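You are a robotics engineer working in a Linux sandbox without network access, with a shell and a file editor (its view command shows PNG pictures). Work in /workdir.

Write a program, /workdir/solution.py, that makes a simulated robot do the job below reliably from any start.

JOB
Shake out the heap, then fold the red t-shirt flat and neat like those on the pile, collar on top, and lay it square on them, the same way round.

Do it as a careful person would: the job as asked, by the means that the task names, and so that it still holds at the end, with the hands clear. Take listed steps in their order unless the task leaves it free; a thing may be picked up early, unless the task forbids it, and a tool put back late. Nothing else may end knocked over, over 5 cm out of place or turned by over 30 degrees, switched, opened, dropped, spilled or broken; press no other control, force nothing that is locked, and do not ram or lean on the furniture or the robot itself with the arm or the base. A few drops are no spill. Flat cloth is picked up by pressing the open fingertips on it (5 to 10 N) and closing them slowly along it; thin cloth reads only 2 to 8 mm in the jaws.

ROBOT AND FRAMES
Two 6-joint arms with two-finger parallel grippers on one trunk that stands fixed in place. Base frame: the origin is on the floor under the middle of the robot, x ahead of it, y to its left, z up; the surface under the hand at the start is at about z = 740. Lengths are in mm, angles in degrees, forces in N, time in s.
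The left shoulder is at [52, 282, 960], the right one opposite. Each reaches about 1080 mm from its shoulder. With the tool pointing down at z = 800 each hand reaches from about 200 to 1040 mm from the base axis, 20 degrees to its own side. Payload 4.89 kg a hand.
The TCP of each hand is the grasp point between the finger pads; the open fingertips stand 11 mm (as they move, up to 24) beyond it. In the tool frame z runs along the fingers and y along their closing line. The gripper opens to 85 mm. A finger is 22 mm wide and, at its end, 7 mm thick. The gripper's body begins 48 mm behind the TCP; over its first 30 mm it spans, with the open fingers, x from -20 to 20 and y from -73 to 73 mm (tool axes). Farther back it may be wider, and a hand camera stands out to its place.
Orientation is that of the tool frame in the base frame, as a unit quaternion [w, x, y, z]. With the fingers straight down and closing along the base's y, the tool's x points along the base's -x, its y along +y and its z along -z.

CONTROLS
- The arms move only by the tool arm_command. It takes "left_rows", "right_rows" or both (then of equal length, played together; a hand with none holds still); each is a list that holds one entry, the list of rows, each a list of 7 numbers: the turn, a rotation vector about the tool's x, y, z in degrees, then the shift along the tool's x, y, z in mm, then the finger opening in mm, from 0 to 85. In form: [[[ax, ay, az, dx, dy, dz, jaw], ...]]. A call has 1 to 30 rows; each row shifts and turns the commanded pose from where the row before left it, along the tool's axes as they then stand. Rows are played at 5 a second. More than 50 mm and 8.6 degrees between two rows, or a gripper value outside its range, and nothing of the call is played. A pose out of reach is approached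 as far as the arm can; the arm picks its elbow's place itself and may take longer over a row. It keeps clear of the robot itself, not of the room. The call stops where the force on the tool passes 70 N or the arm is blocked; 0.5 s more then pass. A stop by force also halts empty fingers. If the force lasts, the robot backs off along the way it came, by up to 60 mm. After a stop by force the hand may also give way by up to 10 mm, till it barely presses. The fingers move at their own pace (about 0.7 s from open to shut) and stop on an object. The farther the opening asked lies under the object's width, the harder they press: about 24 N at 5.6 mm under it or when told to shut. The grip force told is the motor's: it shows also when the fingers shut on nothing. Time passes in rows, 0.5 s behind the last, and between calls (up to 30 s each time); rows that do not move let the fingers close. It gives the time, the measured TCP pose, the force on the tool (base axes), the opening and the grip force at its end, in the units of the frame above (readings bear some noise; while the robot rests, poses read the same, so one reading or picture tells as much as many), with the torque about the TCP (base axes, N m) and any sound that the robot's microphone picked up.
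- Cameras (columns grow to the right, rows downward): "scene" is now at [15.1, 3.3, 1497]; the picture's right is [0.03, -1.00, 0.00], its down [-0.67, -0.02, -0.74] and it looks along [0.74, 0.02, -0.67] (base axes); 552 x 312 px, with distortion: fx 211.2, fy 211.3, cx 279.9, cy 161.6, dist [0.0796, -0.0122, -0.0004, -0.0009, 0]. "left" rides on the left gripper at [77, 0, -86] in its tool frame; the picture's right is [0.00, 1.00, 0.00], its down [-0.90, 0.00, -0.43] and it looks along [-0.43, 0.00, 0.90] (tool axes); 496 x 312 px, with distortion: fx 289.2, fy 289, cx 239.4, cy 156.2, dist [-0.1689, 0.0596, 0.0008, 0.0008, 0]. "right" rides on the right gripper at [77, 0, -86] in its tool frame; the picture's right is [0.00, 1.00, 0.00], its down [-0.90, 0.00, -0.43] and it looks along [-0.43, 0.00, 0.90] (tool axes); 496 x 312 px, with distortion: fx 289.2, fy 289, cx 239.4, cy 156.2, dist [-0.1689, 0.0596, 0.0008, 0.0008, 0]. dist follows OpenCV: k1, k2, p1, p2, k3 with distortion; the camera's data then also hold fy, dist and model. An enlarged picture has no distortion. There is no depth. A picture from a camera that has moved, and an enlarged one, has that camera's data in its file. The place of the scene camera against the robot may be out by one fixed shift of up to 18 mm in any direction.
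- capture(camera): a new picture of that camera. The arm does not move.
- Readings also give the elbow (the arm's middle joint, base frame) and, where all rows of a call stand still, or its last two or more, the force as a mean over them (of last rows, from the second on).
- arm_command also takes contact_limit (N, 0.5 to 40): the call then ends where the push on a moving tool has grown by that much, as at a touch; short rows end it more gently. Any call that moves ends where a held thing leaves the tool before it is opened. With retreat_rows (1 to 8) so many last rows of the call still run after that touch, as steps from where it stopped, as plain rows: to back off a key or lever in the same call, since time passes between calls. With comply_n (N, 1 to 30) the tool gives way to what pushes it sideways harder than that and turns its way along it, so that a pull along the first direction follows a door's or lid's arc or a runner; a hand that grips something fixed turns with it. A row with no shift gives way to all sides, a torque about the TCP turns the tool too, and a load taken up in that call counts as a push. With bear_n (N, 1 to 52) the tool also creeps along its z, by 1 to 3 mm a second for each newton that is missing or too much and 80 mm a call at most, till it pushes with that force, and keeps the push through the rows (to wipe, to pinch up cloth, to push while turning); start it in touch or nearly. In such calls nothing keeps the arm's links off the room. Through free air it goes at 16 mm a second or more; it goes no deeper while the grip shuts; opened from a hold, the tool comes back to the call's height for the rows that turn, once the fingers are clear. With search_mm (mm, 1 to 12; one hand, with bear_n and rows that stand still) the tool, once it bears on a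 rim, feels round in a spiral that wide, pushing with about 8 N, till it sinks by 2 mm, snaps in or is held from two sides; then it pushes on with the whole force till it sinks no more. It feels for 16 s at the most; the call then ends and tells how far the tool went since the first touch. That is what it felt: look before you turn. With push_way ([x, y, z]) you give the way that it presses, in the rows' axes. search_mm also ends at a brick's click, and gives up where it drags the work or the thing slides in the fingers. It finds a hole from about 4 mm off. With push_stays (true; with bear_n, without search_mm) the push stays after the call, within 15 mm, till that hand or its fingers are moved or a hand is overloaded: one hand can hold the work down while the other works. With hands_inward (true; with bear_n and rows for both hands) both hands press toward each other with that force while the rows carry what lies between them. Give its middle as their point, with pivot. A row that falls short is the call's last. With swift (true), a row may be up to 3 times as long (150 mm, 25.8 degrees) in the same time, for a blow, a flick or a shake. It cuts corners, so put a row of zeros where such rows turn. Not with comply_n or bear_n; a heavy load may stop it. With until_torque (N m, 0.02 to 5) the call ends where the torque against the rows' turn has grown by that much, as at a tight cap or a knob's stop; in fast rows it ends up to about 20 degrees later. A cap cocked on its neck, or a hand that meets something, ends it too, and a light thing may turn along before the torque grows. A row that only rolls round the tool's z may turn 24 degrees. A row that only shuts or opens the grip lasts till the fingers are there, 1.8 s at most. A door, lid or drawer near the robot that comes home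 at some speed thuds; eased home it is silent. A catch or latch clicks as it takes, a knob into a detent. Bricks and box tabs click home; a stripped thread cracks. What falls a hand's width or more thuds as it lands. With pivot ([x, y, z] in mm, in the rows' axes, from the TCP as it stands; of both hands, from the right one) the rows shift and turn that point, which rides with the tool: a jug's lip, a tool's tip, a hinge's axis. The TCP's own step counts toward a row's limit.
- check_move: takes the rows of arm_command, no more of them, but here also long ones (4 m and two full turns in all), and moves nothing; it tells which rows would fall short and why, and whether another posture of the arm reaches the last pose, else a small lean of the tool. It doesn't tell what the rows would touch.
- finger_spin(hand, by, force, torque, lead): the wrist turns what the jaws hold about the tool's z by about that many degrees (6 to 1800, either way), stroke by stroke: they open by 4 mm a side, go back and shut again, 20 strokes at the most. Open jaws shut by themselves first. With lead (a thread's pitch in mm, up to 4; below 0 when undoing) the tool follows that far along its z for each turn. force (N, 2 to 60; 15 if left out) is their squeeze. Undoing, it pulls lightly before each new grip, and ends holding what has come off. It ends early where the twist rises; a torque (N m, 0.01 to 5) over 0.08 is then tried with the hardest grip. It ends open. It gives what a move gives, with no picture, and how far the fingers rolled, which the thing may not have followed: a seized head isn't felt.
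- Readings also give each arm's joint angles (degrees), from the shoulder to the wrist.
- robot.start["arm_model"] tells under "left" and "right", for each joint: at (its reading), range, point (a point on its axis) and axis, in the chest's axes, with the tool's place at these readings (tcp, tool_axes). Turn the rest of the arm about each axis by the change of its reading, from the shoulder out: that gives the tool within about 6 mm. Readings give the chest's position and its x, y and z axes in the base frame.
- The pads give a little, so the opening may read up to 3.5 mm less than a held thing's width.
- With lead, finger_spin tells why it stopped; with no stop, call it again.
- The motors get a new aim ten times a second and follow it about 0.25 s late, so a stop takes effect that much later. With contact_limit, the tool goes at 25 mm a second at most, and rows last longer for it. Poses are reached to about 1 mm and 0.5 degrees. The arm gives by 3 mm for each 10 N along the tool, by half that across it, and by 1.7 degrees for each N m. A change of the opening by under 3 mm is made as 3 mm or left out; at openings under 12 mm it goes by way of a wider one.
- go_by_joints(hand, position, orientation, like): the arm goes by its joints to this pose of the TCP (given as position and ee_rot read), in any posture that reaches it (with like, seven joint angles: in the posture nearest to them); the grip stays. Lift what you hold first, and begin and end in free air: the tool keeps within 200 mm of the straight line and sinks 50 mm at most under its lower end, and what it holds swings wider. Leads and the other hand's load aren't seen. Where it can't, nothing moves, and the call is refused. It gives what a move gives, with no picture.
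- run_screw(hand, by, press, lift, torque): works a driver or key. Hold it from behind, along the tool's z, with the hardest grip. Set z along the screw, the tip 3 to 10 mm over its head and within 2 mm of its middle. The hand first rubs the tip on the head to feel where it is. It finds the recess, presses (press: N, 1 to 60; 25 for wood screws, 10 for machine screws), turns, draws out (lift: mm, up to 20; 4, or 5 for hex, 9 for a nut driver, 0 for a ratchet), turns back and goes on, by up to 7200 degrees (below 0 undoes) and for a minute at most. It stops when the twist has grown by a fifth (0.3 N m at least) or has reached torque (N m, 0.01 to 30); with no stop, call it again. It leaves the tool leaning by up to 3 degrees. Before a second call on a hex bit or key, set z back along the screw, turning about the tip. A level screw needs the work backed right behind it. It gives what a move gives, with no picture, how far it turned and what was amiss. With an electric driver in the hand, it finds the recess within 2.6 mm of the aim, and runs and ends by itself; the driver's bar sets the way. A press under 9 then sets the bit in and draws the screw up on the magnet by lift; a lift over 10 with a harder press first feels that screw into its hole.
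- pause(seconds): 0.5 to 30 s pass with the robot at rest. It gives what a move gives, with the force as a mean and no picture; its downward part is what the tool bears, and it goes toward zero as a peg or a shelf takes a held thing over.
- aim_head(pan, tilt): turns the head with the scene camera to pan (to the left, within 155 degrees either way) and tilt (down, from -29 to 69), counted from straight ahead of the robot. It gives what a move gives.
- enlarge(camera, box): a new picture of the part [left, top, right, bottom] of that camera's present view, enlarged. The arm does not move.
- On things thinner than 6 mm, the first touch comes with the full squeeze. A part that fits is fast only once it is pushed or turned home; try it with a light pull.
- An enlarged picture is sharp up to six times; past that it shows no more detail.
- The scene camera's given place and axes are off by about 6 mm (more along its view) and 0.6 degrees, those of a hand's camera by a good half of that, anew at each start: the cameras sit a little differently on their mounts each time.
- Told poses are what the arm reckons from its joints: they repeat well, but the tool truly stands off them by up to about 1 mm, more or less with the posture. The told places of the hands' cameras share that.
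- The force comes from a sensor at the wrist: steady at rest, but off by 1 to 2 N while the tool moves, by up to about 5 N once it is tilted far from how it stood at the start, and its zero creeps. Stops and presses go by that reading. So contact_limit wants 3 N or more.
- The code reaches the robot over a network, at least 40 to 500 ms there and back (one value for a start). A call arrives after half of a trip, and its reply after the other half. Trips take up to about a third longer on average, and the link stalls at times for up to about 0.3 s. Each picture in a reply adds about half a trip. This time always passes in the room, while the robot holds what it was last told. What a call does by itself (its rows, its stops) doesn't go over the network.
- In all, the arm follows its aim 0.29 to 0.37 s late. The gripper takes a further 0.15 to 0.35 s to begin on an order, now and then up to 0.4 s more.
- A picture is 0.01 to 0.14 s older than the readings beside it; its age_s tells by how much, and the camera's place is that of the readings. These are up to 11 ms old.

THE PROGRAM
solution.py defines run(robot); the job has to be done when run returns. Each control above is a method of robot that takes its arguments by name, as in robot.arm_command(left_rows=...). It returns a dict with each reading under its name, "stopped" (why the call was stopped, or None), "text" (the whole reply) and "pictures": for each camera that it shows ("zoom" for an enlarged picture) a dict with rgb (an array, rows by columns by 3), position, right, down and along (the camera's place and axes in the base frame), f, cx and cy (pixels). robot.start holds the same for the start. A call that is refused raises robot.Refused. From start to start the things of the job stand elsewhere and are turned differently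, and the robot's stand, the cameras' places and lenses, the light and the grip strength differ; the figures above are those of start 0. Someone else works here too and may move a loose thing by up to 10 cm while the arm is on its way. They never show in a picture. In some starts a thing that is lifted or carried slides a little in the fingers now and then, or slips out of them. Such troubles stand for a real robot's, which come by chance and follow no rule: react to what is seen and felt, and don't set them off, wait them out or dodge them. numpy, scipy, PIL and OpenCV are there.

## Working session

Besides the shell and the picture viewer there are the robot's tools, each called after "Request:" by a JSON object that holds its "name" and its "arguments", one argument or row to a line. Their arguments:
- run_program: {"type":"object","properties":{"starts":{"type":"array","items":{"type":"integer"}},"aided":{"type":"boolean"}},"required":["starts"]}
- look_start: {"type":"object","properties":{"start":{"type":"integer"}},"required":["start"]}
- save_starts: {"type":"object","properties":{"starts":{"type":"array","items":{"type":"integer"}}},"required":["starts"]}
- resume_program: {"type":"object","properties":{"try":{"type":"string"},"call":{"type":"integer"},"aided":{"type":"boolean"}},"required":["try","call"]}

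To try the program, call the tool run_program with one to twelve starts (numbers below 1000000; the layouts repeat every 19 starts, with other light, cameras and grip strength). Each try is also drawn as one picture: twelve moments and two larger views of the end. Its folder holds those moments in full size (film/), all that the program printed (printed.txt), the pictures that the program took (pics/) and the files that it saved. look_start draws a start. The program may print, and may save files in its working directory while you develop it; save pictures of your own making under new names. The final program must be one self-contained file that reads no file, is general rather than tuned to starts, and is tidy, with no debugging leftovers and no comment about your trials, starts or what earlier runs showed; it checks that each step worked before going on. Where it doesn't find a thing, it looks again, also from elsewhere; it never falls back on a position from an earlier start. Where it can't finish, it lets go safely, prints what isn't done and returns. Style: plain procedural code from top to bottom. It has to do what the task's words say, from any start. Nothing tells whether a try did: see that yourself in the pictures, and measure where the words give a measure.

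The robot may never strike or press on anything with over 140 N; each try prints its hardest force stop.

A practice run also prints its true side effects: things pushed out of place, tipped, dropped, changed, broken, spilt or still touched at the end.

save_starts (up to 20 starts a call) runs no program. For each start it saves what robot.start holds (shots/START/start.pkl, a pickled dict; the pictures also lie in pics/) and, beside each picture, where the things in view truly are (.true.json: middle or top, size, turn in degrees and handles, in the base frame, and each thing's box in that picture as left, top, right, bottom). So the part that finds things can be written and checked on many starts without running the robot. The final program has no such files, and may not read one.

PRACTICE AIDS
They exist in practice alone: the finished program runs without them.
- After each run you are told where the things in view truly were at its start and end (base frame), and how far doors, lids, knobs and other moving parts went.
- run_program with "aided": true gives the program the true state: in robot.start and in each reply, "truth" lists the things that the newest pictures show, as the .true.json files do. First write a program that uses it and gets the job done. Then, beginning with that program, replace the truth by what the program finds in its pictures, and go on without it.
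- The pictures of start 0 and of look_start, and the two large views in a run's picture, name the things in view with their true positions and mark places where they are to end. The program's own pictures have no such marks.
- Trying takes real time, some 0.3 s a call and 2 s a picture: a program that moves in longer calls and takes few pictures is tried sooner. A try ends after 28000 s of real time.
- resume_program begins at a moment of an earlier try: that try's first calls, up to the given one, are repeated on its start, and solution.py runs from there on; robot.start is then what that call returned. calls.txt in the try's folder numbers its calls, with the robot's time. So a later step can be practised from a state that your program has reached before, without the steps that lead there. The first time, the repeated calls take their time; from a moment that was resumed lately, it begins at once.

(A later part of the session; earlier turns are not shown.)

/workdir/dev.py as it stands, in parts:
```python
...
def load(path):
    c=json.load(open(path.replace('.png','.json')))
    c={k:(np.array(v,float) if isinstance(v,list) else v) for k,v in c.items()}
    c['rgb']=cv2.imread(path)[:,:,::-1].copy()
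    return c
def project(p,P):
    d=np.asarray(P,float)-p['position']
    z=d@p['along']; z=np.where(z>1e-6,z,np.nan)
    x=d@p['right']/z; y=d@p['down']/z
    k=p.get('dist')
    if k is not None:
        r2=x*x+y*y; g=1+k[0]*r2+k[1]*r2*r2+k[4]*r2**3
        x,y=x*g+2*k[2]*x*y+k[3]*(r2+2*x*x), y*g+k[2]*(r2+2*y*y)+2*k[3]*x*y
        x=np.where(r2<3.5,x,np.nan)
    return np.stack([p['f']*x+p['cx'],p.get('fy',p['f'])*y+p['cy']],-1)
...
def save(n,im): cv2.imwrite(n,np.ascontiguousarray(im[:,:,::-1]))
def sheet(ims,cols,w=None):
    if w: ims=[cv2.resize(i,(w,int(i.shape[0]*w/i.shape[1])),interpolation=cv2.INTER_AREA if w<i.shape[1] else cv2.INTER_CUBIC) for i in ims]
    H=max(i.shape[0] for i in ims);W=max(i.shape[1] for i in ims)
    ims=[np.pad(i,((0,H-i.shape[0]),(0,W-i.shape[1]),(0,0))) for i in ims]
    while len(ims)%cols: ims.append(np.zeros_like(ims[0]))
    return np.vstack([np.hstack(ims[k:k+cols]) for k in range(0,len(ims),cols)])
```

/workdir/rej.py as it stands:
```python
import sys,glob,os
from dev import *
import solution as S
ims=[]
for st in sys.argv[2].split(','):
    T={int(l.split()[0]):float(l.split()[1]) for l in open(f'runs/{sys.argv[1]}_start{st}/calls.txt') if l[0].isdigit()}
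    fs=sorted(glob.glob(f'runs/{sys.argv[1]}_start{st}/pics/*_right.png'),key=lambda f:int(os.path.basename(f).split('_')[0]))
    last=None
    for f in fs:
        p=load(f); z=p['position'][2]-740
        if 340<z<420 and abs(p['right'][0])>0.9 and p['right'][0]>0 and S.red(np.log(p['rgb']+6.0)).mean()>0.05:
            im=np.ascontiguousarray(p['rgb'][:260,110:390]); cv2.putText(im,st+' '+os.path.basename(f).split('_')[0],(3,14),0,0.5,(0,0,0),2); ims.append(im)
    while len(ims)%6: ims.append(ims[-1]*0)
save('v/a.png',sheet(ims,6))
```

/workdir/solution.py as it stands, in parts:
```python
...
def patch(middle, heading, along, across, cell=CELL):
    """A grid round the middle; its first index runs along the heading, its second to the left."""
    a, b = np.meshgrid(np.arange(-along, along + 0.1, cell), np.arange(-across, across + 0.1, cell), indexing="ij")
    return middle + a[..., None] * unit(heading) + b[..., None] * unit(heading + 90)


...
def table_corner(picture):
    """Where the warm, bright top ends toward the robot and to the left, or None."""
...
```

```bash
cd /workdir; python fin.py 036 "313:436,-492,-76 314:481,-778,-91 315:617,-831,-95 316:519,-525,-121 317:553,-633,-104 318:535,-601,-93 319:575,-500,-105"; cp v/a.png v/c.png; python why.py 036 "313:-76 314:-91 315:-95 316:-121 317:-104 318:-93 319:-105"; python rej.py 036 313,318
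```

```text
313 size 179 x 228 turn 5.3 edges beyond blue: collar 1 fold 7 left 8 right -7 sticks out 3 cam err 3
314 size 180 x 220 turn -0.6 edges beyond blue: collar -15 fold 8 left -3 right 3 sticks out 4 cam err 6
315 size 172 x 230 turn -0.1 edges beyond blue: collar 3 fold -2 left -4 right -6 sticks out 3 cam err 2
316 size 181 x 228 turn 0.1 edges beyond blue: collar 0 fold -1 left -1 right 2 sticks out 5 cam err 2
317 size 183 x 227 turn 0.3 edges beyond blue: collar -0 fold -1 left 1 right -0 sticks out 3 cam err 0
318 size 184 x 226 turn -5.5 edges beyond blue: collar -5 fold -2 left -7 right 21 sticks out 9 cam err 4
319 size 181 x 229 turn 2.8 edges beyond blue: collar -2 fold 5 left 3 right -4 sticks out 3 cam err 2
313 195 dsize 17 11 stick 3 corner 11 overall wider 21 edges 15 ends 9 8 turn -4.4
313 399 dsize 7 13 stick 3 corner 12 overall wider 10 edges 15 ends 9 11 turn 4.2
314 206 dsize 8 8 stick 4 corner 12 overall wider 10 edges 10 ends -3 13 turn -1.6
315 192 dsize 1 14 stick 4 corner 18 overall wider 3 edges 9 ends 9 6 turn 0.5
315 236 dsize 1 14 stick 4 corner 18 overall wider 3 edges 5 ends 9 4 turn -1.0
316 192 dsize 3 11 stick 3 corner 20 overall wider 3 edges 9 ends 6 5 turn 0.5
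316 237 dsize 9 12 stick 5 corner 22 overall wider 10 edges 10 ends 9 2 turn -0.9
317 179 dsize 8 7 stick 4 corner 19 overall wider 7 edges 11 ends 3 5 turn -0.7
317 224 dsize 11 11 stick 4 corner 20 overall wider 12 edges 9 ends 6 5 turn -0.6
318 191 dsize 11 13 stick 3 corner 18 overall wider 22 edges 17 ends 5 12 turn -7.0
318 377 dsize 10 11 stick 14 corner 21 overall wider 23 edges 15 ends 2 8 turn -3.0
318 561 dsize 14 10 stick 10 corner 18 overall wider 29 edges 32 ends 4 6 turn -7.1
319 178 dsize 7 13 stick 5 corner 21 overall wider 10 edges 15 ends 5 10 turn 2.3
319 222 dsize 9 13 stick 3 corner 21 overall wider 9 edges 10 ends 7 7 turn 1.0
```

View /workdir/v/c.png

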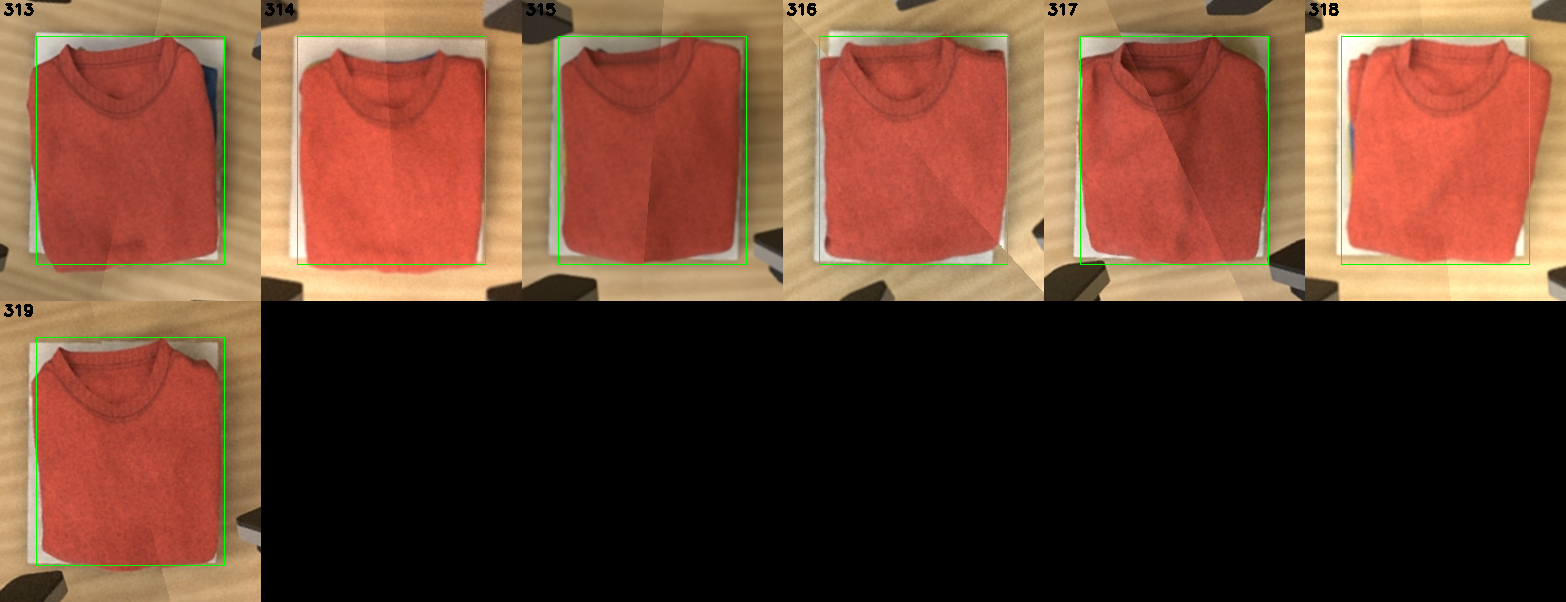

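View /workdir/v/a.png

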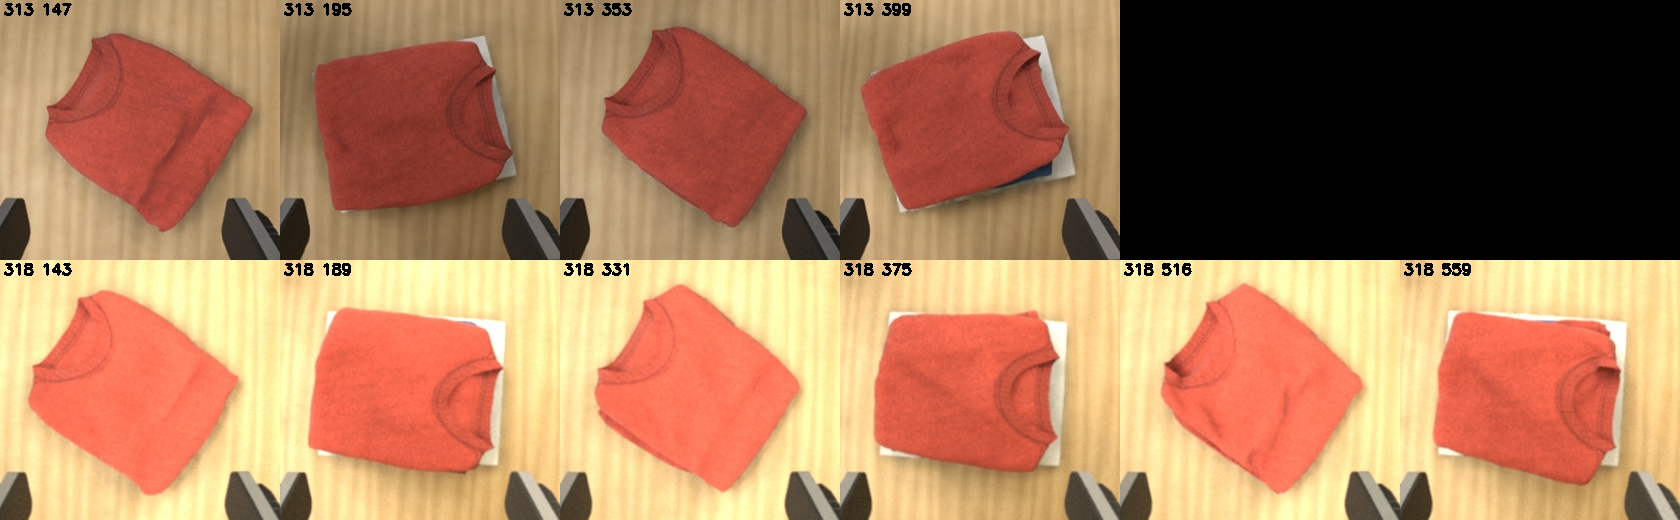

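View /workdir/runs/036_start318/film.png

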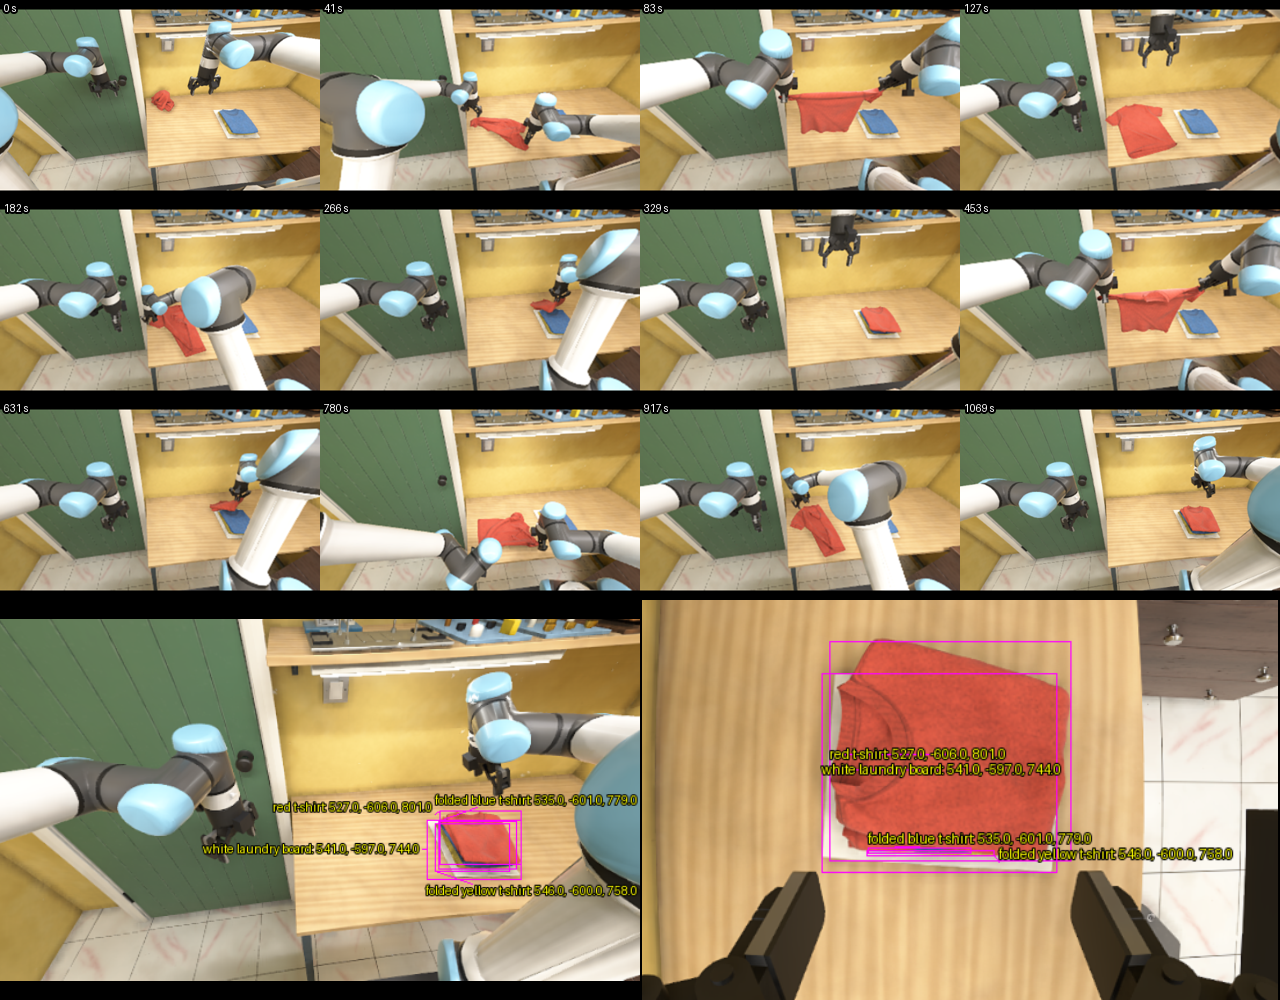

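```bash
cd /workdir; cat > seq.py <<'E'
import sys,glob,os
from dev import *
import solution as S
ims=[]
for tag in sys.argv[1:]:
    fs=sorted(glob.glob(f'runs/{tag}/pics/*_right.png'),key=lambda f:int(os.path.basename(f).split('_')[0]))
    ps=[load(f) for f in fs]
    c=[S.table_corner(dict(p,position=p['position']-[0,0,740])) for p in ps[:3] if p['position'][2]>1290 and p['position'][0]<400][0]
    for i,(f,p) in enumerate(zip(fs,ps)):
        p['position']=p['position']-c
        if not(p['position'][2]>540 and abs(p['position'][1]+235)<40 and i>3): continue
        g=S.patch(np.array([280.,-280]),0,300,300,6.0)[::-1,::-1]
        im=cv2.remap(cv2.GaussianBlur(p['rgb'],(0,0),1),*np.moveaxis(S.project(p,g,5).astype(np.float32),-1,0),cv2.INTER_LINEAR)
        cv2.putText(im,tag[-3:]+' '+os.path.basename(f).split('_')[0],(2,10),0,0.35,(0,0,0),1); ims.append(im)
    while len(ims)%16: ims.append(ims[-1]*0)
save('v/a.png',sheet(ims,16))
E
python seq.py 035_start302 035_start306 035_start310 036_start313 036_start318; md5sum solution.py runs/036_start318/solution.py runs/035_start301/solution.py
```

```text
b0ba5eebfc8582b873af486ca47d5a4b  solution.py
b0ba5eebfc8582b873af486ca47d5a4b  runs/036_start318/solution.py
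b0ba5eebfc8582b873af486ca47d5a4b  runs/035_start301/solution.py
```

View /workdir/v/a.png

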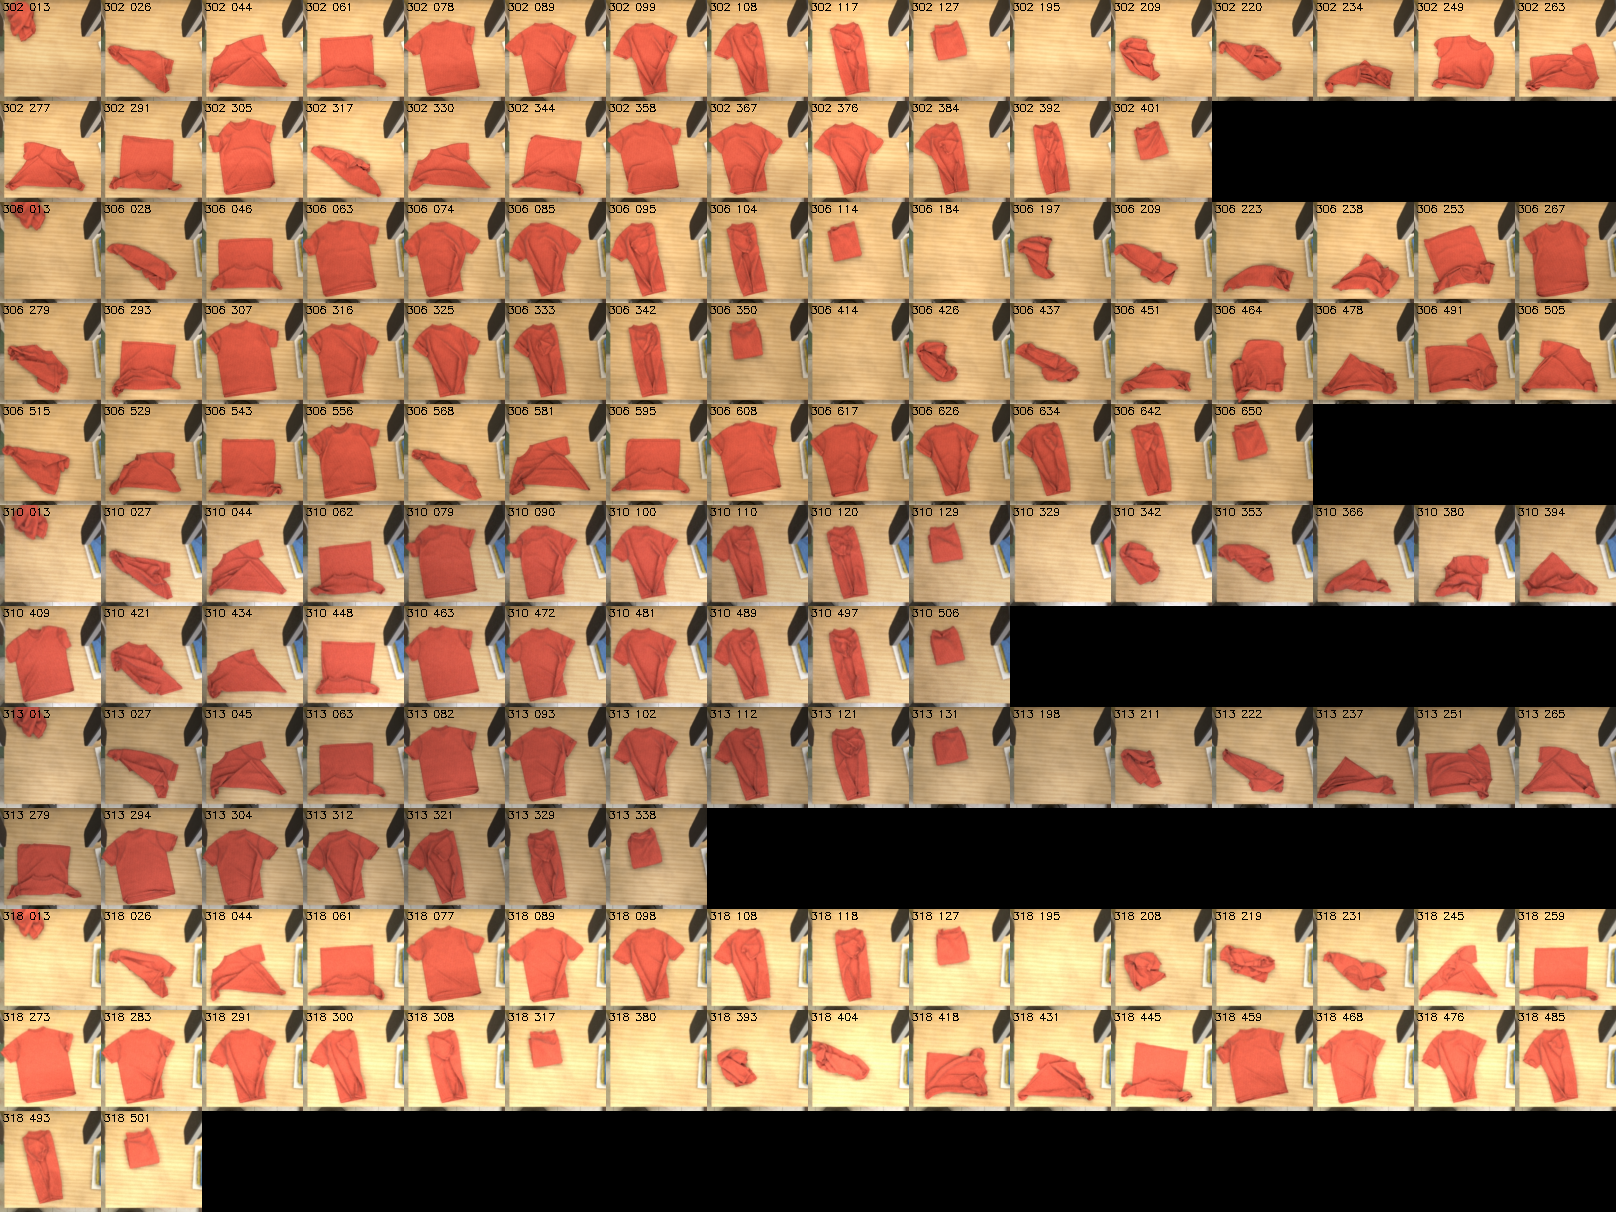

